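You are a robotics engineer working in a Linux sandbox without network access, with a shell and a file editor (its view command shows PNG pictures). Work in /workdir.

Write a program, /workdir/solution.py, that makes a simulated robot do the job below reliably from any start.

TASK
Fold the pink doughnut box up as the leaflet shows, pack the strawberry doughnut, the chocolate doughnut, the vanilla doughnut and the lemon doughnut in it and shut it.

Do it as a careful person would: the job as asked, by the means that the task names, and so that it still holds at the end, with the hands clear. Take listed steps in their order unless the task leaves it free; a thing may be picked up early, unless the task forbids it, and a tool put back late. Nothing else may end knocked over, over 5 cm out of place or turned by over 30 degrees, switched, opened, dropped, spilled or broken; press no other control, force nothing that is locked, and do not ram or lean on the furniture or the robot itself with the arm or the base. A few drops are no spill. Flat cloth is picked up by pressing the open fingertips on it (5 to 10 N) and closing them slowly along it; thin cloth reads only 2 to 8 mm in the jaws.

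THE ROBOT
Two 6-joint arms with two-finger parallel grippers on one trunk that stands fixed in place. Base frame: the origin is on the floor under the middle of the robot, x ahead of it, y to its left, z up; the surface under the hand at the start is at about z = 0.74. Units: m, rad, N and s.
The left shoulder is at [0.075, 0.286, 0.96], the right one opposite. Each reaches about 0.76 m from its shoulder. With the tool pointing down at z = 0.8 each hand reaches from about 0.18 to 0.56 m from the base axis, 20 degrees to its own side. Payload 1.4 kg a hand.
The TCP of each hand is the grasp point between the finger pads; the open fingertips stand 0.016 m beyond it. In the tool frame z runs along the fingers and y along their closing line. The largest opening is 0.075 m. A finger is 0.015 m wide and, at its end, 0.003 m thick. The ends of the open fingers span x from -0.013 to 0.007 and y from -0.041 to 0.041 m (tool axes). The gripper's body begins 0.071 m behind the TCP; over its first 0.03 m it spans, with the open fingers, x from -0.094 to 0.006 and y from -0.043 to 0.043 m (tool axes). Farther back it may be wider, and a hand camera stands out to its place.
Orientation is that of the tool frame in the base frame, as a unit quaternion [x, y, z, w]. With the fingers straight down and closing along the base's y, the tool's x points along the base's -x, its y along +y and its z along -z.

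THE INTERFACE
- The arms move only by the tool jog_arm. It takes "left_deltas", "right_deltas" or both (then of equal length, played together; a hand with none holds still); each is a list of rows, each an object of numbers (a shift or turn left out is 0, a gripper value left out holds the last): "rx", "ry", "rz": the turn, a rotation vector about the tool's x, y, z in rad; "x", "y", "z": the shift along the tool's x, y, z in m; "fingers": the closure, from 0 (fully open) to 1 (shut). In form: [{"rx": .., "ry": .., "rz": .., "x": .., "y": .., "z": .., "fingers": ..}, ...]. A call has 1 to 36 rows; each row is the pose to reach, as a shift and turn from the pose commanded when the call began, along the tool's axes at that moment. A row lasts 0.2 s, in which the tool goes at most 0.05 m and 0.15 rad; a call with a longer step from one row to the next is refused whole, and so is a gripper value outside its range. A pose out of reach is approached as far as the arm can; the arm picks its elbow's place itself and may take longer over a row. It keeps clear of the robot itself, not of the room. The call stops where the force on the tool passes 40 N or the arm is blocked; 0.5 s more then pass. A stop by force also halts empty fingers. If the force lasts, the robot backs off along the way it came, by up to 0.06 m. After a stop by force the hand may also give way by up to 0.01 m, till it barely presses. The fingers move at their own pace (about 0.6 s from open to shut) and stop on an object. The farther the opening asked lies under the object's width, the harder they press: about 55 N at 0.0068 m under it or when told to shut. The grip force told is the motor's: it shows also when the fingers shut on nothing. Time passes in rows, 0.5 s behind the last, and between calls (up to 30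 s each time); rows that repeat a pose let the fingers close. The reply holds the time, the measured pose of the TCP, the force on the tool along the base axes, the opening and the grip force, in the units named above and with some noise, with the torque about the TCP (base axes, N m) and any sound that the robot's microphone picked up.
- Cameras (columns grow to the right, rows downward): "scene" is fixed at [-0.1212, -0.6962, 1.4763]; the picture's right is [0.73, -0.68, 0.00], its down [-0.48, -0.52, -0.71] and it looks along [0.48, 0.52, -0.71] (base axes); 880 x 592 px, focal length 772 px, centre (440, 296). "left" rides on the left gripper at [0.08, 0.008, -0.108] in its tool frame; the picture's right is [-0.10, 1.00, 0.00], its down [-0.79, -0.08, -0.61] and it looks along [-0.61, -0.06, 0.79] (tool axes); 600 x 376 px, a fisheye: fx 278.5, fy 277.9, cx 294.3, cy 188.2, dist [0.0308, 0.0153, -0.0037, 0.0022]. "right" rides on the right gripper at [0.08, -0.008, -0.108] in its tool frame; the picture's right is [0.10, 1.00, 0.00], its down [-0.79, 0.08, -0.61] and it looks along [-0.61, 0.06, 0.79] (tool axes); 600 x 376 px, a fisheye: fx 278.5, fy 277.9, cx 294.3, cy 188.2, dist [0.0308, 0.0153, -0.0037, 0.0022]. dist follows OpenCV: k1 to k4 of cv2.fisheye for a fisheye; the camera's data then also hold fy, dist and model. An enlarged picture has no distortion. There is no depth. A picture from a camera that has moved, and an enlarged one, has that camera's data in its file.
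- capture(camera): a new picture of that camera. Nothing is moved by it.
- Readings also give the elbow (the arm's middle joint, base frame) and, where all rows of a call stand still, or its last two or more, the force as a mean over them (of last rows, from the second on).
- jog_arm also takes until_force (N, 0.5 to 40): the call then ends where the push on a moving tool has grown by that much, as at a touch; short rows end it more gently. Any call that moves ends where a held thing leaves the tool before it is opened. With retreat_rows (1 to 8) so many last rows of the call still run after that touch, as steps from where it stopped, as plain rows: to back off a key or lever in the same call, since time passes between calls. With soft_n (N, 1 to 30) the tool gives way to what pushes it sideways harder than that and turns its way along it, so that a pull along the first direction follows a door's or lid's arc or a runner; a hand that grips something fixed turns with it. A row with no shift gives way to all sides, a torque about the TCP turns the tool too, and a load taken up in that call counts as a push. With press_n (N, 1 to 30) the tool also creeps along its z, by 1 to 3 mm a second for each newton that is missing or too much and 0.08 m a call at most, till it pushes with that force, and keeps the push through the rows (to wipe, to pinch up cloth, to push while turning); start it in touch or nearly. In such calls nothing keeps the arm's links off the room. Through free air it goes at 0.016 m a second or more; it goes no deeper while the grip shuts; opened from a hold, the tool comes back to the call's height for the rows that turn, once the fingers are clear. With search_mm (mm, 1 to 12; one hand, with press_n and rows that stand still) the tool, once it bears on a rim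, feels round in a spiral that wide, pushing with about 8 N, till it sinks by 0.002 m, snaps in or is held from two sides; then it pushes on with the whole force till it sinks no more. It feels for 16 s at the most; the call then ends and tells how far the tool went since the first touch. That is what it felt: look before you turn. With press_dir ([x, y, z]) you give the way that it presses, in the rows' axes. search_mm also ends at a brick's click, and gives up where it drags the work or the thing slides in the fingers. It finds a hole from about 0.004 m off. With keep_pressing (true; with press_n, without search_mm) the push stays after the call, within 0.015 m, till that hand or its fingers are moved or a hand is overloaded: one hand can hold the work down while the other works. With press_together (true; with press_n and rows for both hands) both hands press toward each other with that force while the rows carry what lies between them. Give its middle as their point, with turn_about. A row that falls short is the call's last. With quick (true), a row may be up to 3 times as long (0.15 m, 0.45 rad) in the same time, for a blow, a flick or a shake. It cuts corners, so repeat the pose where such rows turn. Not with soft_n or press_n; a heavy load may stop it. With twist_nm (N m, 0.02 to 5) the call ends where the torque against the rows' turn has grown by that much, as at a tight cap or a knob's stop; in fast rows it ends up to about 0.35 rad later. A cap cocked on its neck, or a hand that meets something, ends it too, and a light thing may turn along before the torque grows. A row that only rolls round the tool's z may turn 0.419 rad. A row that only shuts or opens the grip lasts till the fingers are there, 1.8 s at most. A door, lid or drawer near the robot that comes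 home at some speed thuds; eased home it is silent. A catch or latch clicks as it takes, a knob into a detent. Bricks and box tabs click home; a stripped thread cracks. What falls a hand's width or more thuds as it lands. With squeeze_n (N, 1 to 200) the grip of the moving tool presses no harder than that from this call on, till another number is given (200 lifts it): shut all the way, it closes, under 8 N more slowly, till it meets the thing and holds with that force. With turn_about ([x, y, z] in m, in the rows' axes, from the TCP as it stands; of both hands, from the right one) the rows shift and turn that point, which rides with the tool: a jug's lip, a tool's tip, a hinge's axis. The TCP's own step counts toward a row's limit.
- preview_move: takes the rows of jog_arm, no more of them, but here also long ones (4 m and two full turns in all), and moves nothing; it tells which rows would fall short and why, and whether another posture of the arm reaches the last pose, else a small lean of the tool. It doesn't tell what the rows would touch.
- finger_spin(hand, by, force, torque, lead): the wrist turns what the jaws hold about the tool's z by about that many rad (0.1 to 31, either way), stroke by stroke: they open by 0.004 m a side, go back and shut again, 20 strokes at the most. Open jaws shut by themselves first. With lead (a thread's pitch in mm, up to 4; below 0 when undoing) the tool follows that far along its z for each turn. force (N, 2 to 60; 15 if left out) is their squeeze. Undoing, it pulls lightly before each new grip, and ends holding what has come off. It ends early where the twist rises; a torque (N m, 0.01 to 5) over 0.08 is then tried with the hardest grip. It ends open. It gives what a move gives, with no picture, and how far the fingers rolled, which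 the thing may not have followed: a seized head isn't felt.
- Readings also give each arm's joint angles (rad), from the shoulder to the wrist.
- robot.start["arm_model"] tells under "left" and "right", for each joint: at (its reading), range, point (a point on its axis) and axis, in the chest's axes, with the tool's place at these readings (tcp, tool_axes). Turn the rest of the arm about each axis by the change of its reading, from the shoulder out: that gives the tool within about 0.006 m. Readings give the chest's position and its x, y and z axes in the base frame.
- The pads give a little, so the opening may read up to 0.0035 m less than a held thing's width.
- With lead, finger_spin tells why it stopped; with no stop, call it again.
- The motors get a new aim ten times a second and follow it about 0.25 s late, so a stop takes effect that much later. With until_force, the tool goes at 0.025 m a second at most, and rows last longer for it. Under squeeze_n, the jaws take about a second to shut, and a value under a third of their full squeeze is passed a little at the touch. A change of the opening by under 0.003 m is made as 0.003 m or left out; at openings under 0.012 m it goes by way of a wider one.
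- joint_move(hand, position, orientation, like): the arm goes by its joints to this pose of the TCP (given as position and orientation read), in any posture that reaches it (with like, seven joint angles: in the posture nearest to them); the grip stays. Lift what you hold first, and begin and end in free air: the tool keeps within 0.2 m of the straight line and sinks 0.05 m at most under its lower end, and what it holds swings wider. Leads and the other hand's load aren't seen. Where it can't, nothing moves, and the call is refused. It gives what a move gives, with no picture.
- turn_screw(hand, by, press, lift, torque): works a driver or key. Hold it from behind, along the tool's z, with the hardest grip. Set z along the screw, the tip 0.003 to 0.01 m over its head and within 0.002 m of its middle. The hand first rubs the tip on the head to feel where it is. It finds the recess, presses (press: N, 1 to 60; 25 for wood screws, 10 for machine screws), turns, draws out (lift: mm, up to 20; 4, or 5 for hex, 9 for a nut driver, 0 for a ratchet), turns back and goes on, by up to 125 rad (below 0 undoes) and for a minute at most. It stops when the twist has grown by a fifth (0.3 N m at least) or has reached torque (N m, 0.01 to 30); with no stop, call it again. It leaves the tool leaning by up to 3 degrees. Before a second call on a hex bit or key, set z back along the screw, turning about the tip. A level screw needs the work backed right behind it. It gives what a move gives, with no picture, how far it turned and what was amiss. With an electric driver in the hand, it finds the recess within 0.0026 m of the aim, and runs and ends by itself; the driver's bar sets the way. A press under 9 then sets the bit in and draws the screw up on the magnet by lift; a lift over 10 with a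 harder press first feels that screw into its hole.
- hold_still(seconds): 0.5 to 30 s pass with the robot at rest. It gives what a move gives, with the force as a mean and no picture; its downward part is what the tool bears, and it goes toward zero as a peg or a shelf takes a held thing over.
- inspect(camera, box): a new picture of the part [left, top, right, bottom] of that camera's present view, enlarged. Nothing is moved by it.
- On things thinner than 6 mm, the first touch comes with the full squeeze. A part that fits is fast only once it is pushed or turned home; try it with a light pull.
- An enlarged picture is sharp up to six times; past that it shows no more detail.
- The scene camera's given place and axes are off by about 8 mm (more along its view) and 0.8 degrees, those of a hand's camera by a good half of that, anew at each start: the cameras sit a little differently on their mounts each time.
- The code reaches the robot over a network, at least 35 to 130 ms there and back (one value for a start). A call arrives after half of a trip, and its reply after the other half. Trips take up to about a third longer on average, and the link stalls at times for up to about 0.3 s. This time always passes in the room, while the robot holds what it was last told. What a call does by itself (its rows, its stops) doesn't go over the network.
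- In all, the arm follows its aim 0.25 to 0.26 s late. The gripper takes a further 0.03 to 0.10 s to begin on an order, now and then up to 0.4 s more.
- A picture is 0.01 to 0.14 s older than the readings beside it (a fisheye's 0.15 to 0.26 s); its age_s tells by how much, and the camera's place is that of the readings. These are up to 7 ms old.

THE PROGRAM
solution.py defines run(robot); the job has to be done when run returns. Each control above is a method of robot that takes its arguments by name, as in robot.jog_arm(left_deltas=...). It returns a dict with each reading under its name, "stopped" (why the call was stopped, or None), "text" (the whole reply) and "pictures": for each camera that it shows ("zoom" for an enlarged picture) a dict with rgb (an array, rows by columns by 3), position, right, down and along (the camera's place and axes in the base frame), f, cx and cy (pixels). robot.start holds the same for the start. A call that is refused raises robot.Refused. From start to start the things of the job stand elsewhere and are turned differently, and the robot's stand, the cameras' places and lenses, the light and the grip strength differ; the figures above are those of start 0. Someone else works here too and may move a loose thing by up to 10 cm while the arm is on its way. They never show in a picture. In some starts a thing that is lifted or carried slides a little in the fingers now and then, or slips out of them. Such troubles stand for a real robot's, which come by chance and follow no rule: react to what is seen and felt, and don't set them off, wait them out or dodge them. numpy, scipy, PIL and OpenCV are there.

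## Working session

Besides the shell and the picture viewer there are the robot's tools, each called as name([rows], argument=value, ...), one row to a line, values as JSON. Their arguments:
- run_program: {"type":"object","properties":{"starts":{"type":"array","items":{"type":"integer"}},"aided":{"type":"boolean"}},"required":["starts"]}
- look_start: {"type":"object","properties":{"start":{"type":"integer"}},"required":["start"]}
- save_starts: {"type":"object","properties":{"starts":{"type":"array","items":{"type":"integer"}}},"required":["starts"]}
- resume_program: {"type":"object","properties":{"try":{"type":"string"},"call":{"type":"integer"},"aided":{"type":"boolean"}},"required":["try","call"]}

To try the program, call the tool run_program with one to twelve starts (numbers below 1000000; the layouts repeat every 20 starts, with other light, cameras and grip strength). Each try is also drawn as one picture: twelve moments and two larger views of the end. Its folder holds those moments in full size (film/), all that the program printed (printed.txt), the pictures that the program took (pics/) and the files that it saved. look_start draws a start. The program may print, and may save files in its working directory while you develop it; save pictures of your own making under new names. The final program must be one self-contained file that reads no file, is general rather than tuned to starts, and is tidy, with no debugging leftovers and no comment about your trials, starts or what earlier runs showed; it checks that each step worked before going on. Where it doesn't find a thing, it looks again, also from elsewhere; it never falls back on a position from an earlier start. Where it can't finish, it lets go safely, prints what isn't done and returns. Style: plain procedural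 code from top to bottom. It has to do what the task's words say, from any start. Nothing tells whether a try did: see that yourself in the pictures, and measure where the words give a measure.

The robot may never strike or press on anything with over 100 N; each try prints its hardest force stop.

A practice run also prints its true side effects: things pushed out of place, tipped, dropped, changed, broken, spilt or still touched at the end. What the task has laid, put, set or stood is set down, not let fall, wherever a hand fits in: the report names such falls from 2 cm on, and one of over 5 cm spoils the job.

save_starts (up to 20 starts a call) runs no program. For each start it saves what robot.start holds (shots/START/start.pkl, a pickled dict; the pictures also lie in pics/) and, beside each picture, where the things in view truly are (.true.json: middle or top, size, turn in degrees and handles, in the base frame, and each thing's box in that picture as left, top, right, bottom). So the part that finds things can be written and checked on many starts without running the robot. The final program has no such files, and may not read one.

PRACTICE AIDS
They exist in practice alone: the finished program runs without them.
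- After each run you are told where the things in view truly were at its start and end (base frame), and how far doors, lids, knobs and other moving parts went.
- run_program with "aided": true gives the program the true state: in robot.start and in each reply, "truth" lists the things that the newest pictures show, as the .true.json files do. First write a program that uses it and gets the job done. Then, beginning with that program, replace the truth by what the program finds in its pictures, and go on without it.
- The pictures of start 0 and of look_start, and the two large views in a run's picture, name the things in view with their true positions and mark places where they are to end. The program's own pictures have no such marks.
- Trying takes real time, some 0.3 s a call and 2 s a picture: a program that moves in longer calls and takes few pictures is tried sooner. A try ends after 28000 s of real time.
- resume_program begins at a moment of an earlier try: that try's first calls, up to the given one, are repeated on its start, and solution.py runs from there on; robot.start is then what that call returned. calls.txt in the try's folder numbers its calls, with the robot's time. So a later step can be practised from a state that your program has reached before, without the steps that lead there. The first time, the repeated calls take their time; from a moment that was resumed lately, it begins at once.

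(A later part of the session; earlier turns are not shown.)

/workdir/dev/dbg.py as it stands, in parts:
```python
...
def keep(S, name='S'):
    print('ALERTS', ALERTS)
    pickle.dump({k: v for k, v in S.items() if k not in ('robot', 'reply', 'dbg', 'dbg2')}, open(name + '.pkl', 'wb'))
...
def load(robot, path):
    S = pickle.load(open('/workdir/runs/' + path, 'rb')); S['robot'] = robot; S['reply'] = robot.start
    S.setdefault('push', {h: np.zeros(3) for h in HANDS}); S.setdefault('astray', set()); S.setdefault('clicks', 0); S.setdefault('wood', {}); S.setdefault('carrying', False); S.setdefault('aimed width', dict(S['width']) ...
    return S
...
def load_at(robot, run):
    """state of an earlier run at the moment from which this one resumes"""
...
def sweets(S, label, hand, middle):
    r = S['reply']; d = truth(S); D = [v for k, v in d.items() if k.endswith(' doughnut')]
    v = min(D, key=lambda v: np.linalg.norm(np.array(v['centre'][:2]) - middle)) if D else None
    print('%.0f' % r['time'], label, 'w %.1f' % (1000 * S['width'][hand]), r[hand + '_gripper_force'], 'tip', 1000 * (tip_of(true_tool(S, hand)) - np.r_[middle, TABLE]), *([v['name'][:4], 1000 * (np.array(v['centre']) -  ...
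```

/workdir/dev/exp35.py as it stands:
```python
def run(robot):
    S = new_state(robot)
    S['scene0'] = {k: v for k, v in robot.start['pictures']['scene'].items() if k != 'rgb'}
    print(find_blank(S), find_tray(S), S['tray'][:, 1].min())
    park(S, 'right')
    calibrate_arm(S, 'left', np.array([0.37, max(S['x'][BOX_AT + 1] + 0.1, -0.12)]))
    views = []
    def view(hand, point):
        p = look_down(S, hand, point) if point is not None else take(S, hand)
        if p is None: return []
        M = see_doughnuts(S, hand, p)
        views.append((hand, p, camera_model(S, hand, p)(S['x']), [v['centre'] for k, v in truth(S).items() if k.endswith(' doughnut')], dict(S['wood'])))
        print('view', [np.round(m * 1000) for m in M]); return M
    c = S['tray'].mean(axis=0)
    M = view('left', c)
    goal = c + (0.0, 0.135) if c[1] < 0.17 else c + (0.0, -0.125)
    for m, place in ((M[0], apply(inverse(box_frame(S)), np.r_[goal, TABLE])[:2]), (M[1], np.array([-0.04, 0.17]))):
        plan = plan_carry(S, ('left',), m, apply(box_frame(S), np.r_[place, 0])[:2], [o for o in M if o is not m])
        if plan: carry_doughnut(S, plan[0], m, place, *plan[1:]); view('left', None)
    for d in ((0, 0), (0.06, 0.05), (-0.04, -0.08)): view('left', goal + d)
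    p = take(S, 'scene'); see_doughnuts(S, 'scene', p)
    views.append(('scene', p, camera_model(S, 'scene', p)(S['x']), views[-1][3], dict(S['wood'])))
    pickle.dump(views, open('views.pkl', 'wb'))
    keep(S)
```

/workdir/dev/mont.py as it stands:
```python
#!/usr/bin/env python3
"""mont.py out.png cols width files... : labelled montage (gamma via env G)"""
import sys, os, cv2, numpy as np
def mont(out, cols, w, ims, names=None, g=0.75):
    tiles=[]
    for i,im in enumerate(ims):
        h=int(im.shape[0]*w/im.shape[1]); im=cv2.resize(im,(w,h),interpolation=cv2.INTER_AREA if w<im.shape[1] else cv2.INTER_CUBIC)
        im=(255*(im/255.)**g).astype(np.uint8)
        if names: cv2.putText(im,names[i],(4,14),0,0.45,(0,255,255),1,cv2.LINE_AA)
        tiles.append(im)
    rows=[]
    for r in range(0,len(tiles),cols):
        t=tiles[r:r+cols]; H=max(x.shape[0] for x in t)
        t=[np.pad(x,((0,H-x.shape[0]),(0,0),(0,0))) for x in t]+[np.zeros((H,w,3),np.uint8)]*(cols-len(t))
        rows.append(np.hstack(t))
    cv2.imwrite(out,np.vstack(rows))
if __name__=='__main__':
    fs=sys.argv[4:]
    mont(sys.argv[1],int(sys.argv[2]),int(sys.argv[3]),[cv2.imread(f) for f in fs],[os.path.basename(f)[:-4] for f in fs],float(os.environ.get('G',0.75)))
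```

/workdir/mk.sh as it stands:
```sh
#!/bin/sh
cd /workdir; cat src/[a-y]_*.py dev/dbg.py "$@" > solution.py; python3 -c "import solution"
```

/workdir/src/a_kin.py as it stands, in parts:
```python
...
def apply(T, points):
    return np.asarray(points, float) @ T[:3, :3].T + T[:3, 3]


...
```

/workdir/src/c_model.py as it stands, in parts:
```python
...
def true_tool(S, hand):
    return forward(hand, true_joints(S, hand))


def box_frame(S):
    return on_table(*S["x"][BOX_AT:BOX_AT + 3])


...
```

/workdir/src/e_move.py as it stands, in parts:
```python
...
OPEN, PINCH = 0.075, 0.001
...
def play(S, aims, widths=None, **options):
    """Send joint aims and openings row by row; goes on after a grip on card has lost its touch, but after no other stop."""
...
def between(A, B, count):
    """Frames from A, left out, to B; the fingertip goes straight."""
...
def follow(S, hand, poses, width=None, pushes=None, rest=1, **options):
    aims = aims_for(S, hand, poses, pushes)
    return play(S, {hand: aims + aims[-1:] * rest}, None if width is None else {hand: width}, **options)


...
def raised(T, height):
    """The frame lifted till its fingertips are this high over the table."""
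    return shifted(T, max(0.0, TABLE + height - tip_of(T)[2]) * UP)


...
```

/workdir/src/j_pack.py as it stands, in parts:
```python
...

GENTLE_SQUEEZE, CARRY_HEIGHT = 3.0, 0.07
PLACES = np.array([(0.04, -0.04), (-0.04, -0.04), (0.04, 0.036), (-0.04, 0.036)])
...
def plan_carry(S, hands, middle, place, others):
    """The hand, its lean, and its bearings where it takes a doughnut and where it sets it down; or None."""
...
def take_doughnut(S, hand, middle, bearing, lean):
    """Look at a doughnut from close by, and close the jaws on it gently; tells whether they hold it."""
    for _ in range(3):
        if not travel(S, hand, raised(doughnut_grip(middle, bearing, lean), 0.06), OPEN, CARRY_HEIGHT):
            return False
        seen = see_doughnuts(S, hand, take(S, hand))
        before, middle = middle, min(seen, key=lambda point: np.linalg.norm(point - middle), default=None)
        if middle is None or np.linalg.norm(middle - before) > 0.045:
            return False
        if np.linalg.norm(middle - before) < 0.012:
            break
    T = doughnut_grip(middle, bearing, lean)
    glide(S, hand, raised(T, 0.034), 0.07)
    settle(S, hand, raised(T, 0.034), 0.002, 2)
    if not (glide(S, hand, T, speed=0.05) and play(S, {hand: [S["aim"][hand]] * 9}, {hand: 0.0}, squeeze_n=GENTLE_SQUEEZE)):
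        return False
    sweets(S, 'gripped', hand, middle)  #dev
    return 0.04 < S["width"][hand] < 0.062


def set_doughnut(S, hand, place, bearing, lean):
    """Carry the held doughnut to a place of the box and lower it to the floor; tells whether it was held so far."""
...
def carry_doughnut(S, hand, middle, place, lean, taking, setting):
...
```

run_program(starts=[4,17], aided=true)

```text
start 4: the program ran to its end; ended at 75 s after 56 calls; force stops 0; side effects: none; picture: runs/054_start4/film.png
truly, at the start (base frame, m): pink doughnut box middle [0.387, -0.168, 0.741], turned 167.0 degrees; strawberry doughnut middle [0.416, 0.209, 0.755], turned 174.0 degrees; pink doughnut box inside top [0.386, -0.17, 0.743], turned 167.0 degrees; chocolate doughnut middle [0.407, 0.124, 0.755], turned -116.0 degrees; vanilla doughnut middle [0.501, 0.2, 0.754], turned -46.0 degrees; lemon doughnut middle [0.492, 0.115, 0.755], turned 24.0 degrees; pink doughnut box right side middle [0.274, -0.142, 0.741], turned to -0.0 degrees (shut 90.0, open 0.0); pink doughnut box right front ear middle [0.302, -0.023, 0.741], turned to -0.0 degrees (shut 90.0, open 0.0); doughnut tray middle [0.454, 0.162, 0.745], turned -96.0 degrees; pink doughnut box front wall middle [0.414, -0.051, 0.741], turned to -0.0 degrees (shut 90.0, open 0.0); pink doughnut box wall top middle [0.42, -0.024, 0.741], turned to 0.0 degrees (shut 90.0, open 0.0); pink doughnut box inner wall middle [0.426, 0.002, 0.741], turned to 0.0 degrees (shut 90.0, open 0.0); pink doughnut box right back ear middle [0.247, -0.259, 0.741], turned to 0.0 degrees (shut 90.0, open 0.0); pink doughnut box back wall middle [0.36, -0.286, 0.741], turned to 0.0 degrees (shut 90.0, open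 0.0); pink doughnut box left side middle [0.499, -0.194, 0.741], turned to 0.0 degrees (shut 90.0, open 0.0); pink doughnut box left front ear middle [0.527, -0.075, 0.741], turned to -0.0 degrees (shut 90.0, open 0.0)
truly, at the end (base frame, m): pink doughnut box middle [0.387, -0.168, 0.742], turned 167.0 degrees; strawberry doughnut middle [0.416, 0.209, 0.755], turned 174.0 degrees; pink doughnut box inside top [0.386, -0.17, 0.743], turned 167.0 degrees; chocolate doughnut middle [0.386, 0.006, 0.754], turned -131.0 degrees; vanilla doughnut middle [0.464, 0.294, 0.75], turned -34.0 degrees; lemon doughnut middle [0.492, 0.115, 0.755], turned 24.0 degrees; doughnut tray middle [0.454, 0.162, 0.745], turned -96.0 degrees; pink doughnut box lid middle [0.334, -0.398, 0.741], turned to 0.0 degrees (shut 90.0, open 0.0); pink doughnut box lid flap middle [0.309, -0.507, 0.741], turned to -0.0 degrees (shut 90.0, open 0.0); pink doughnut box inner wall middle [0.426, 0.002, 0.741], turned to 0.0 degrees (shut 90.0, open 0.0); pink doughnut box right lid wing middle [0.23, -0.378, 0.741], turned to -0.0 degrees (shut 90.0, open 0.0); pink doughnut box left lid wing middle [0.436, -0.425, 0.741], turned to 0.0 degrees (shut 90.0, open 0.0); pink doughnut box back wall middle [0.36, -0.286, 0.741], turned to -0.0 degrees (shut 90.0, open 0.0); pink doughnut box wall top middle [0.42, -0.024, 0.741], turned to 0.0 degrees (shut 90.0, open 0.0); pink doughnut box right front ear middle [0.302, -0.023, 0.741], turned to -0.0 degrees (shut 90.0, open 0.0); pink doughnut box right back ear middle [0.247, -0.259, 0.742], turned to 0.0 degrees (shut 90.0, open 0.0)
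truly, parts that move: pink doughnut box right side turns from 90 (shut) to 0 (open) degrees: -0 at the start, -0 to -0 on the way, -0 at the end; pink doughnut box right front ear turns from 90 (shut) to 0 (open) degrees: -0 at the start, -0 to -0 on the way, -0 at the end; pink doughnut box front wall turns from 90 (shut) to 0 (open) degrees: -0 at the start, -0 to -0 on the way, -0 at the end; pink doughnut box wall top turns from 90 (shut) to 0 (open) degrees: 0 at the start, 0 to 0 on the way, 0 at the end; pink doughnut box inner wall turns from 90 (shut) to 0 (open) degrees: 0 at the start, 0 to 0 on the way, 0 at the end; pink doughnut box right back ear turns from 90 (shut) to 0 (open) degrees: 0 at the start, 0 to 0 on the way, 0 at the end; pink doughnut box back wall turns from 90 (shut) to 0 (open) degrees: 0 at the start, 0 to 0 on the way, -0 at the end; pink doughnut box left side turns from 90 (shut) to 0 (open) degrees: 0 at the start, 0 to 0 on the way, -0 at the end
True True 0.06449846032445426
9 cal left 0 True near 0.99  [ 386.9 -166. ] -13.6 ([0.387, -0.168], -13.0)
13 cal left 1 True near 0.98  [ 381.6 -161.9] -13.5 ([0.387, -0.168], -13.0)
16 cal left 2 True near 0.99  [ 381.4 -160.9] -13.2 ([0.387, -0.168], -13.0)
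22 cal left 3 True near 0.99  [ 380.6 -160.4] -13.2 ([0.387, -0.168], -13.0)
view [array([494., 207.]), array([400., 133.]), array([485., 123.]), array([410., 218.])]
plan (0.0144, 'left', 0, np.float64(167.90377843734973), np.float64(179.56813044399405))
36 gripped w 45.8 2.9 tip [-5.8  1.9  5.1] vani [ 6.6 -6.5 14. ] 1
39 over box near 1.00  [ 377.8 -155. ] -13.2 ([0.387, -0.168], -13.0)
42 down w 45.8 2.4 tip [-0.7 -1.   3.8] vani [14.  -8.5 12. ] 1
46 left w 60.8 0.1 tip [ 1.1  0.1 69.1] vani [15.2 -7.8 10. ] 1
view [array([408., 219.]), array([398., 133.]), array([483., 124.]), array([454., 301.])]
plan (np.float64(0.005072908714028692), 'left', 0, np.float64(153.78926384926996), np.float64(138.5707178162187))
56 gripped w 47.7 2.3 tip [-6.   1.5  5.5] choc [ 6.  -8.9 15. ] 2
59 over box near 1.00  [ 381.8 -159.8] -13.2 ([0.387, -0.168], -13.0)
62 down w 47.7 2.2 tip [-1.2 -1.2  5.8] choc [  8.2 -12.2  14. ] 2
66 left w 60.8 0.1 tip [ 0.7  0.6 68.6] choc [  9.6 -11.6  14. ] 2
view [array([381.,  12.]), array([490., 122.]), array([ 234., -122.]), array([ 220., -185.])]
view [array([377.,  20.]), array([408., 220.]), array([483., 125.]), array([454., 301.])]
view [array([406., 221.]), array([375.,  22.]), array([481., 127.]), array([452., 302.])]
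view [array([377.,  17.]), array([409., 218.]), array([230., -85.]), array([454., 298.]), array([240., -47.])]
ALERTS []

start 17: the program ran to its end; ended at 77 s after 55 calls; force stops 0; side effects: mini chocolate was dropped, not set down; chocolate doughnut was let fall 7 cm into its place; picture: runs/054_start17/film.png
truly, at the start (base frame, m): pink doughnut box middle [0.467, -0.107, 0.741], turned 162.0 degrees; strawberry doughnut middle [0.422, 0.255, 0.755], turned 176.0 degrees; pink doughnut box inside top [0.467, -0.108, 0.743], turned 162.0 degrees; chocolate doughnut middle [0.416, 0.17, 0.755], turned -114.0 degrees; vanilla doughnut middle [0.508, 0.249, 0.754], turned -44.0 degrees; lemon doughnut middle [0.502, 0.164, 0.755], turned 26.0 degrees; pink doughnut box right side middle [0.357, -0.072, 0.741], turned to 0.0 degrees (shut 90.0, open 0.0); pink doughnut box right back ear middle [0.321, -0.186, 0.741], turned to 0.0 degrees (shut 90.0, open 0.0); pink doughnut box right front ear middle [0.394, 0.045, 0.741], turned to -0.0 degrees (shut 90.0, open 0.0); doughnut tray middle [0.462, 0.21, 0.745], turned -94.0 degrees; pink doughnut box back wall middle [0.431, -0.222, 0.741], turned to -0.0 degrees (shut 90.0, open 0.0); pink doughnut box front wall middle [0.504, 0.008, 0.741], turned to -0.0 degrees (shut 90.0, open 0.0); pink doughnut box wall top middle [0.512, 0.035, 0.741], turned to 0.0 degrees (shut 90.0, open 0.0); pink doughnut box right lid wing middle [0.294, -0.303, 0.741], turned to 0.0 degrees (shut 90.0, open 0.0); pink doughnut box inner wall middle [0.52, 0.06, 0.741], turned to 0.0 degrees (shut 90.0, open 0.0); pink doughnut box lid middle [0.396, -0.332, 0.741], turned to 0.0 degrees (shut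 90.0, open 0.0)
truly, at the end (base frame, m): pink doughnut box middle [0.467, -0.107, 0.741], turned 162.0 degrees; strawberry doughnut middle [0.422, 0.255, 0.755], turned 176.0 degrees; pink doughnut box inside top [0.467, -0.108, 0.743], turned 162.0 degrees; chocolate doughnut middle [0.454, 0.15, 0.755], turned -114.0 degrees; vanilla doughnut middle [0.467, 0.078, 0.753], turned -66.0 degrees; lemon doughnut middle [0.502, 0.164, 0.755], turned 25.0 degrees; pink doughnut box right side middle [0.357, -0.072, 0.741], turned to 0.0 degrees (shut 90.0, open 0.0); pink doughnut box right front ear middle [0.394, 0.045, 0.741], turned to -0.0 degrees (shut 90.0, open 0.0); pink doughnut box front wall middle [0.504, 0.008, 0.741], turned to -0.0 degrees (shut 90.0, open 0.0); pink doughnut box wall top middle [0.512, 0.035, 0.741], turned to 0.0 degrees (shut 90.0, open 0.0); pink doughnut box right back ear middle [0.321, -0.186, 0.741], turned to 0.0 degrees (shut 90.0, open 0.0); pink doughnut box lid flap middle [0.362, -0.438, 0.741], turned to 0.0 degrees (shut 90.0, open 0.0); pink doughnut box inner wall middle [0.52, 0.06, 0.741], turned to 0.0 degrees (shut 90.0, open 0.0); pink doughnut box lid middle [0.396, -0.332, 0.741], turned to 0.0 degrees (shut 90.0, open 0.0); pink doughnut box right lid wing middle [0.294, -0.303, 0.741], turned to 0.0 degrees (shut 90.0, open 0.0); pink doughnut box back wall middle [0.431, -0.222, 0.741], turned to -0.0 degrees (shut 90.0, open 0.0)
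truly, parts that move: pink doughnut box right side turns from 90 (shut) to 0 (open) degrees: 0 at the start, 0 to 0 on the way, 0 at the end; pink doughnut box right back ear turns from 90 (shut) to 0 (open) degrees: 0 at the start, 0 to 0 on the way, 0 at the end; pink doughnut box right front ear turns from 90 (shut) to 0 (open) degrees: -0 at the start, -0 to -0 on the way, -0 at the end; pink doughnut box back wall turns from 90 (shut) to 0 (open) degrees: -0 at the start, -0 to -0 on the way, -0 at the end; pink doughnut box front wall turns from 90 (shut) to 0 (open) degrees: -0 at the start, -0 to -0 on the way, -0 at the end; pink doughnut box wall top turns from 90 (shut) to 0 (open) degrees: 0 at the start, 0 to 0 on the way, 0 at the end; pink doughnut box right lid wing turns from 90 (shut) to 0 (open) degrees: 0 at the start, 0 to 0 on the way, 0 at the end; pink doughnut box inner wall turns from 90 (shut) to 0 (open) degrees: 0 at the start, 0 to 0 on the way, 0 at the end
True True 0.1104984603244543
10 cal left 0 True near 0.99  [ 465.6 -105. ] -17.9 ([0.467, -0.107], -18.0)
14 cal left 1 True near 0.97  [ 463.7 -101.2] -17.9 ([0.467, -0.107], -18.0)
17 cal left 2 True near 0.97  [ 463.5 -101. ] -17.8 ([0.467, -0.107], -18.0)
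23 cal left 3 True near 0.99  [ 463.  -100.5] -17.8 ([0.467, -0.107], -18.0)
view [array([503., 254.]), array([411., 176.]), array([419., 262.]), array([497., 169.])]
plan (np.float64(0.0050494107848583795), 'left', 0, np.float64(174.10191245784483), np.float64(151.639782364075))
37 gripped w 45.8 2.3 tip [-5.   0.6  5.1] vani [ 3.2 -6.3 14. ] 1
40 over box near 0.94  [ 465.4 -100. ] -17.8 ([0.467, -0.107], -18.0)
43 down w 45.8 2.1 tip [-0.1 -0.8  6.2] vani [ 6.8 -7.9 15. ] 2
47 left w 60.7 0.0 tip [ 0.   0.9 67.2] vani [ 7.  -7.2 13. ] 1
view [array([464.,  83.]), array([501., 170.])]
plan (np.float64(0.005062827524319493), 'left', 0, np.float64(160.62505704497497), np.float64(151.69037004436146))
57 gripped w 47.6 2.3 tip [-4.5  1.1  6.4] choc [ 2.1 -5.7 15. ] 2
travel missed by [-16.7  46.    5.3] time: 60.3
left_position: [0.4587, 0.117, 0.8321]
left_orientation: [0.193, 0.981, -0.026, 0.0]
left_wrist_force: [0.5, -0.7, 0.8]
left_torque: [0.02, -0.02, 0.01]
left_grip_width: 0.0177
left_gripper
68 left w 60.5 0.1 tip [ 0.7 -0.1 69.5] vani [-9.7  3.  13. ] 1
view [array([465.,  81.]), array([453., 154.]), array([503., 168.])]
view [array([465.,  83.]), array([454., 155.]), array([423., 261.]), array([503., 168.])]
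view [array([465.,  82.]), array([454., 154.]), array([423., 261.]), array([502., 168.])]
view [array([463.,  81.]), array([423., 260.]), array([454., 154.]), array([501., 168.]), array([ 240., -230.]), array([ 241., -297.])]
ALERTS ['60 stopped in row 8 (left hand): the held thing left the tool; the comman']
```

```bash
cd /workdir && ls runs/054_start17/pics | grep png | tr '\n' ' '; sed -n 30,42p runs/054_start17/calls.txt | tr '\n' ';'; python3 - <<'E'
import pickle
L=pickle.load(open('/workdir/runs/054_start17/log.pkl','rb'))
for e in L:
    r=e['reply']
    if 50<r['time']<64: print(r['time'], r['left_position'], r['left_grip_width'], r['left_gripper_force'], r.get('heard'), r['stopped'], [(t['centre'],t['tilt']) for t in r.get('truth',[]) if 'choc' in t['name']])
E
```

```text
000_left.png 000_right.png 000_scene.png 004_left.png 007_left.png 008_zoom.png 010_left.png 013_left.png 014_zoom.png 016_left.png 017_scene.png 019_left.png 024_scene.png 026_left.png 030_scene.png 033_scene.png 034_left.png 035_scene.png 037_left.png 042_scene.png 051_scene.png 052_left.png 053_scene.png 055_left.png 056_scene.png 058_left.png 059_scene.png 061_left.png 062_scene.png 063_scene.png 30 47.4 s capture;31 50.4 s jog_arm;32 50.4 s capture;33 51.9 s jog_arm;34 53.5 s jog_arm;35 57.0 s jog_arm;36 57.1 s capture;37 60.3 s jog_arm;38 62.0 s jog_arm;39 62.8 s joint_move;40 64.6 s jog_arm;41 66.5 s jog_arm;42 68.3 s jog_arm;50.4 [0.4075, 0.1732, 0.8142] 0.0747 0.0 None None [([0.416, 0.17, 0.755], 2)]
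51.9 [0.4112, 0.1713, 0.7909] 0.0697 0.1 None None [([0.416, 0.17, 0.755], 2)]
53.5 [0.4114, 0.1711, 0.764] 0.0697 0.0 None None [([0.416, 0.17, 0.755], 2)]
57.0 [0.4105, 0.1709, 0.7622] 0.0476 2.3 None None [([0.416, 0.17, 0.755], 2)]
60.3 [0.4587, 0.117, 0.8321] 0.0177 0.0 None stopped in row 8 (left hand): the held thing left the tool; the commanded pose is now the measured one [([0.454, 0.15, 0.755], 2)]
62.0 [0.4598, 0.1172, 0.8931] 0.0 0.0 None None [([0.454, 0.15, 0.755], 2)]
62.8 [0.4584, 0.1181, 0.893] 0.0 0.1 None None [([0.454, 0.15, 0.755], 2)]
```

```bash
cd /workdir && cat > dev/exp36.py <<'E'
def run(robot):
    S = load_at(robot, '054_start17'); S['carrying'] = True
    hand = 'left'
    play(S, {hand: [S["aim"][hand]] * 9}, {hand: 0.0}, squeeze_n=5)
    sweets(S, 'gripped', hand, np.array([0.414, 0.176])); robot.inspect(camera='left', box=[150, 80, 450, 280])
    place = np.array([-0.04, 0.17])
    print(set_doughnut(S, hand, place, 151.69, 0))
    S["carrying"] = False
    play(S, {hand: [S["aim"][hand]] * 4}, {hand: min(max(S["width"][hand], 0.05) + 0.011, OPEN)}, squeeze_n=200)
    T = true_tool(S, hand)
    follow(S, hand, between(T, raised(T, CARRY_HEIGHT), 5))
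    keep(S)
E
sed -i 's/np.array(\[-0.04, 0.17\])$/np.array([0.04, 0.1])/' dev/exp36.py; ./mk.sh dev/exp36.py
```

```text
(no output)
```

resume_program(try="054_start17", call=34, aided=true)

```text
start 17: the program ran to its end; ended at 69 s after 10 calls; force stops 0; side effects: none; picture: runs/055_start17/film.png
truly, at the start (base frame, m): pink doughnut box middle [0.467, -0.107, 0.741], turned 162.0 degrees; strawberry doughnut middle [0.422, 0.255, 0.755], turned 176.0 degrees; pink doughnut box inside top [0.467, -0.108, 0.743], turned 162.0 degrees; chocolate doughnut middle [0.416, 0.17, 0.755], turned -114.0 degrees; vanilla doughnut middle [0.508, 0.249, 0.754], turned -44.0 degrees; lemon doughnut middle [0.502, 0.164, 0.755], turned 26.0 degrees; pink doughnut box right side middle [0.357, -0.072, 0.741], turned to 0.0 degrees (shut 90.0, open 0.0); pink doughnut box right back ear middle [0.321, -0.186, 0.741], turned to 0.0 degrees (shut 90.0, open 0.0); pink doughnut box right front ear middle [0.394, 0.045, 0.741], turned to -0.0 degrees (shut 90.0, open 0.0); doughnut tray middle [0.462, 0.21, 0.745], turned -94.0 degrees; pink doughnut box back wall middle [0.431, -0.222, 0.741], turned to -0.0 degrees (shut 90.0, open 0.0); pink doughnut box front wall middle [0.504, 0.008, 0.741], turned to -0.0 degrees (shut 90.0, open 0.0); pink doughnut box wall top middle [0.512, 0.035, 0.741], turned to 0.0 degrees (shut 90.0, open 0.0); pink doughnut box right lid wing middle [0.294, -0.303, 0.741], turned to 0.0 degrees (shut 90.0, open 0.0); pink doughnut box inner wall middle [0.52, 0.06, 0.741], turned to 0.0 degrees (shut 90.0, open 0.0); pink doughnut box lid middle [0.396, -0.332, 0.741], turned to 0.0 degrees (shut 90.0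, open 0.0)
truly, at the end (base frame, m): pink doughnut box middle [0.467, -0.107, 0.742], turned 162.0 degrees; strawberry doughnut middle [0.422, 0.255, 0.755], turned 176.0 degrees; pink doughnut box inside top [0.467, -0.108, 0.743], turned 162.0 degrees; chocolate doughnut middle [0.536, -0.022, 0.754], turned -123.0 degrees; vanilla doughnut middle [0.466, 0.078, 0.753], turned -66.0 degrees; lemon doughnut middle [0.502, 0.164, 0.755], turned 26.0 degrees; pink doughnut box front wall middle [0.504, 0.008, 0.741], turned to -0.0 degrees (shut 90.0, open 0.0); pink doughnut box wall top middle [0.512, 0.035, 0.741], turned to 0.0 degrees (shut 90.0, open 0.0); pink doughnut box inner wall middle [0.52, 0.06, 0.742], turned to 0.0 degrees (shut 90.0, open 0.0); pink doughnut box left front ear middle [0.614, -0.025, 0.742], turned to 0.0 degrees (shut 90.0, open 0.0); pink doughnut box left side middle [0.578, -0.142, 0.742], turned to 0.0 degrees (shut 90.0, open 0.0); pink doughnut box right front ear middle [0.394, 0.045, 0.742], turned to 0.0 degrees (shut 90.0, open 0.0); pink doughnut box right side middle [0.357, -0.072, 0.742], turned to 0.0 degrees (shut 90.0, open 0.0); doughnut box leaflet middle [0.757, -0.072, 0.873], turned -79.0 degrees; pink doughnut box back wall middle [0.431, -0.222, 0.742], turned to -0.0 degrees (shut 90.0, open 0.0); doughnut tray middle [0.462, 0.21, 0.745], turned -94.0 degrees
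truly, parts that move: pink doughnut box right side turns from 90 (shut) to 0 (open) degrees: 0 at the start, 0 to 0 on the way, 0 at the end; pink doughnut box right back ear turns from 90 (shut) to 0 (open) degrees: 0 at the start, 0 to 0 on the way, 0 at the end; pink doughnut box right front ear turns from 90 (shut) to 0 (open) degrees: -0 at the start, -0 to -0 on the way, 0 at the end; pink doughnut box back wall turns from 90 (shut) to 0 (open) degrees: -0 at the start, -0 to -0 on the way, -0 at the end; pink doughnut box front wall turns from 90 (shut) to 0 (open) degrees: -0 at the start, -0 to -0 on the way, -0 at the end; pink doughnut box wall top turns from 90 (shut) to 0 (open) degrees: 0 at the start, 0 to 0 on the way, 0 at the end; pink doughnut box right lid wing turns from 90 (shut) to 0 (open) degrees: 0 at the start, 0 to 0 on the way, 0 at the end; pink doughnut box inner wall turns from 90 (shut) to 0 (open) degrees: 0 at the start, 0 to 0 on the way, 0 at the end
resumed at 53.5 53.5
57 gripped w 45.3 3.8 tip [-4.6  0.9  6.5] choc [ 2. -6. 15.] 2
61 over box near 0.94  [ 465.5 -102. ] -17.7 ([0.467, -0.107], -18.0)
65 down w 43.0 6.1 tip [-0.3  1.1  9.6] choc [ 3.4 -3.4 18. ] 17
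True
ALERTS []
```

```bash
cd /workdir && cat > dev/exp36.py <<'E'
def run(robot):
    S = load(robot, '054_start17/S.pkl')
    for m, place in (((0.454, 0.154), (0.04, 0.1)), ((0.501, 0.168), (-0.04, 0.1)), ((0.423, 0.26), (-0.02, 0.02))):
        m = np.array(m); place = np.array(place)
        plan = plan_carry(S, ('left',), m, apply(box_frame(S), np.r_[place, 0])[:2], [np.array(o) for o in ((0.463, 0.081), (0.501, 0.168)) if np.linalg.norm(o - m) > 0.02])
        if plan: carry_doughnut(S, plan[0], m, place, *plan[1:])
    keep(S)
E
sed -i 's/^GENTLE_SQUEEZE, CARRY_HEIGHT = 3.0/GENTLE_SQUEEZE, CARRY_HEIGHT = 4.0/' src/j_pack.py; sed -i "s/    sweets(S, 'gripped', hand, middle)  #dev/    sweets(S, 'gripped', hand, middle); S['robot'].inspect(camera=hand, box=[190, 110, 410, 260])  #dev/" src/j_pack.py; ./mk.sh dev/exp36.py; tail -1 runs/054_start17/calls.txt; python3 dev/mont.py m.png 3 520 runs/055_start17/pics/0{3,4}*_zoom.png runs/055_start17/pics/0{3,4}*_left.png runs/054_start17/pics/{034,037,052}_left.png runs/054_start4/pics/{026,052,055}_left.png 2>&1 | tail -1; ls runs/055_start17/pics runs/054_start4/pics | grep -v scene | grep png | tr '\n' ' '
```

```text
55 76.7 s capture
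AttributeError: 'NoneType' object has no attribute 'shape'
000_left.png 000_right.png 004_left.png 007_left.png 008_zoom.png 010_left.png 013_left.png 014_zoom.png 016_left.png 019_left.png 026_left.png 034_left.png 037_left.png 044_left.png 052_left.png 055_left.png 058_left.png 061_left.png 046_zoom.png 048_left.png 
```

resume_program(try="054_start17", call=55, aided=true)

```text
start 17: the program ran to its end; ended at 126 s after 36 calls; force stops 0; side effects: mini chocolate was dropped, not set down; chocolate doughnut was let fall 5 cm into its place; picture: runs/056_start17/film.png
truly, at the start (base frame, m): pink doughnut box middle [0.467, -0.107, 0.741], turned 162.0 degrees; strawberry doughnut middle [0.422, 0.255, 0.755], turned 176.0 degrees; pink doughnut box inside top [0.467, -0.108, 0.743], turned 162.0 degrees; chocolate doughnut middle [0.416, 0.17, 0.755], turned -114.0 degrees; vanilla doughnut middle [0.508, 0.249, 0.754], turned -44.0 degrees; lemon doughnut middle [0.502, 0.164, 0.755], turned 26.0 degrees; pink doughnut box right side middle [0.357, -0.072, 0.741], turned to 0.0 degrees (shut 90.0, open 0.0); pink doughnut box right back ear middle [0.321, -0.186, 0.741], turned to 0.0 degrees (shut 90.0, open 0.0); pink doughnut box right front ear middle [0.394, 0.045, 0.741], turned to -0.0 degrees (shut 90.0, open 0.0); doughnut tray middle [0.462, 0.21, 0.745], turned -94.0 degrees; pink doughnut box back wall middle [0.431, -0.222, 0.741], turned to -0.0 degrees (shut 90.0, open 0.0); pink doughnut box front wall middle [0.504, 0.008, 0.741], turned to -0.0 degrees (shut 90.0, open 0.0); pink doughnut box wall top middle [0.512, 0.035, 0.741], turned to 0.0 degrees (shut 90.0, open 0.0); pink doughnut box right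 lid wing middle [0.294, -0.303, 0.741], turned to 0.0 degrees (shut 90.0, open 0.0); pink doughnut box inner wall middle [0.52, 0.06, 0.741], turned to 0.0 degrees (shut 90.0, open 0.0); pink doughnut box lid middle [0.396, -0.332, 0.741], turned to 0.0 degrees (shut 90.0, open 0.0)
truly, at the end (base frame, m): pink doughnut box middle [0.467, -0.107, 0.741], turned 162.0 degrees; strawberry doughnut middle [0.452, -0.081, 0.754], turned 138.0 degrees; pink doughnut box inside top [0.467, -0.108, 0.743], turned 162.0 degrees; chocolate doughnut middle [0.493, 0.086, 0.763], turned -157.0 degrees; vanilla doughnut middle [0.467, 0.078, 0.754], turned -66.0 degrees; lemon doughnut middle [0.46, 0.001, 0.754], turned 6.0 degrees; pink doughnut box right side middle [0.357, -0.072, 0.741], turned to 0.0 degrees (shut 90.0, open 0.0); pink doughnut box front wall middle [0.504, 0.008, 0.741], turned to -0.0 degrees (shut 90.0, open 0.0); pink doughnut box wall top middle [0.512, 0.035, 0.741], turned to -0.0 degrees (shut 90.0, open 0.0); pink doughnut box right front ear middle [0.394, 0.045, 0.741], turned to 0.0 degrees (shut 90.0, open 0.0); pink doughnut box left side middle [0.578, -0.142, 0.741], turned to -0.0 degrees (shut 90.0, open 0.0); pink doughnut box back wall middle [0.431, -0.222, 0.741], turned to -0.0 degrees (shut 90.0, open 0.0); pink doughnut box inner wall middle [0.52, 0.06, 0.741], turned to 0.0 degrees (shut 90.0, open 0.0); pink doughnut box right back ear middle [0.321, -0.186, 0.741], turned to 0.0 degrees (shut 90.0, open 0.0); pink doughnut box left front ear middle [0.614, -0.025, 0.741], turned to -0.0 degrees (shut 90.0, open 0.0); pink doughnut box left back ear middle [0.541, -0.256, 0.741], turned to 0.0 degrees (shut 90.0, open 0.0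)
truly, parts that move: pink doughnut box right side turns from 90 (shut) to 0 (open) degrees: 0 at the start, 0 to 0 on the way, 0 at the end; pink doughnut box right back ear turns from 90 (shut) to 0 (open) degrees: 0 at the start, 0 to 0 on the way, 0 at the end; pink doughnut box right front ear turns from 90 (shut) to 0 (open) degrees: -0 at the start, -0 to -0 on the way, 0 at the end; pink doughnut box back wall turns from 90 (shut) to 0 (open) degrees: -0 at the start, -0 to -0 on the way, -0 at the end; pink doughnut box front wall turns from 90 (shut) to 0 (open) degrees: -0 at the start, -0 to -0 on the way, -0 at the end; pink doughnut box wall top turns from 90 (shut) to 0 (open) degrees: 0 at the start, 0 to 0 on the way, -0 at the end; pink doughnut box right lid wing turns from 90 (shut) to 0 (open) degrees: 0 at the start, 0 to 0 on the way, 0 at the end; pink doughnut box inner wall turns from 90 (shut) to 0 (open) degrees: 0 at the start, 0 to 0 on the way, 0 at the end
plan (np.float64(0.0018128122553189119), 'left', 26, np.float64(189.66739122803403), np.float64(146.22861105659237))
83 left w 74.5 0.1 tip [ 6.   1.7 67.3] lemo [55.9 12.2 15. ] 2
plan (np.float64(0.003813300681159552), 'left', 10, np.float64(163.33652091711207), np.float64(143.67923138429464))
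95 gripped w 43.9 5.2 tip [-3.3  1.4  7.2] lemo [ 2.8 -4.4 15. ] 2
98 over box near 0.96  [ 466.5 -100.7] -17.6 ([0.467, -0.107], -18.0)
101 down w 43.9 6.1 tip [ 2.  -3.3  7.7] lemo [ 6.5 -9.5 15. ] 2
105 left w 61.0 0.1 tip [ 2.7 -1.2 68. ] lemo [ 6.6 -7.9 14. ] 2
plan (0.0124, 'left', 20, np.float64(173.71178505825932), np.float64(136.33423172197416))
115 gripped w 45.1 2.7 tip [-1.1 -0.3  8.5] stra [ 3.2 -7.  15. ] 3
119 over box near 0.94  [ 466.4 -101.9] -17.6 ([0.467, -0.107], -18.0)
122 down w 45.1 2.6 tip [ 3.5 -4.6  8.8] stra [ 4.  -9.3 14. ] 3
126 left w 61.0 0.1 tip [ 5.5 -3.7 68.5] stra [ 4.7 -8.9 14. ] 2
ALERTS []
```

```bash
cd /workdir && ls && ls src dev && wc -l src/*.py && cat mk.sh
```

```text
a.py
dev
m.png
mk.sh
pics
runs
shots
solution.py
src
start0
dev:
cal1.py
cal2.pkl
cal2.py
cal3.py
cal4.py
cal5.py
cal6.py
dbg.py
exp1.py
exp10.py
exp11.py
exp12.py
exp13.py
exp14.py
exp15.py
exp16.py
exp17.py
exp18.py
exp19.py
exp2.py
exp20.py
exp21.py
exp22.py
exp23.py
exp24.py
exp25.py
exp26.py
exp27.py
exp28.py
exp29.py
exp3.py
exp30.py
exp31.py
exp32.py
exp33.py
exp34.py
exp35.py
exp36.py
exp4.py
exp5.py
exp6.py
exp7.py
exp8.py
exp9.py
exp_cal.py
fit0.py
geo.py
geom0.py
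kin0.py
mont.py
off.py
old_shut.txt
pinch.py
plate.py
rect.py
showlog.py
starts.pkl
stiff.py
t3.py
t_fit.py
t_kin.py
tips.py

src:
a_kin.py
b_box.py
c_model.py
d_see.py
d_sweets.py
e_move.py
e_start.py
f_fold.py
g_ears.py
h_front.py
i_lid.py
j_pack.py
k_shut.py
  164 src/a_kin.py
   53 src/b_box.py
  131 src/c_model.py
  310 src/d_see.py
   76 src/d_sweets.py
  218 src/e_move.py
   61 src/e_start.py
  178 src/f_fold.py
   55 src/g_ears.py
   99 src/h_front.py
  188 src/i_lid.py
  105 src/j_pack.py
   69 src/k_shut.py
 1707 total
#!/bin/sh
cd /workdir; cat src/[a-y]_*.py dev/dbg.py "$@" > solution.py; python3 -c "import solution"
```

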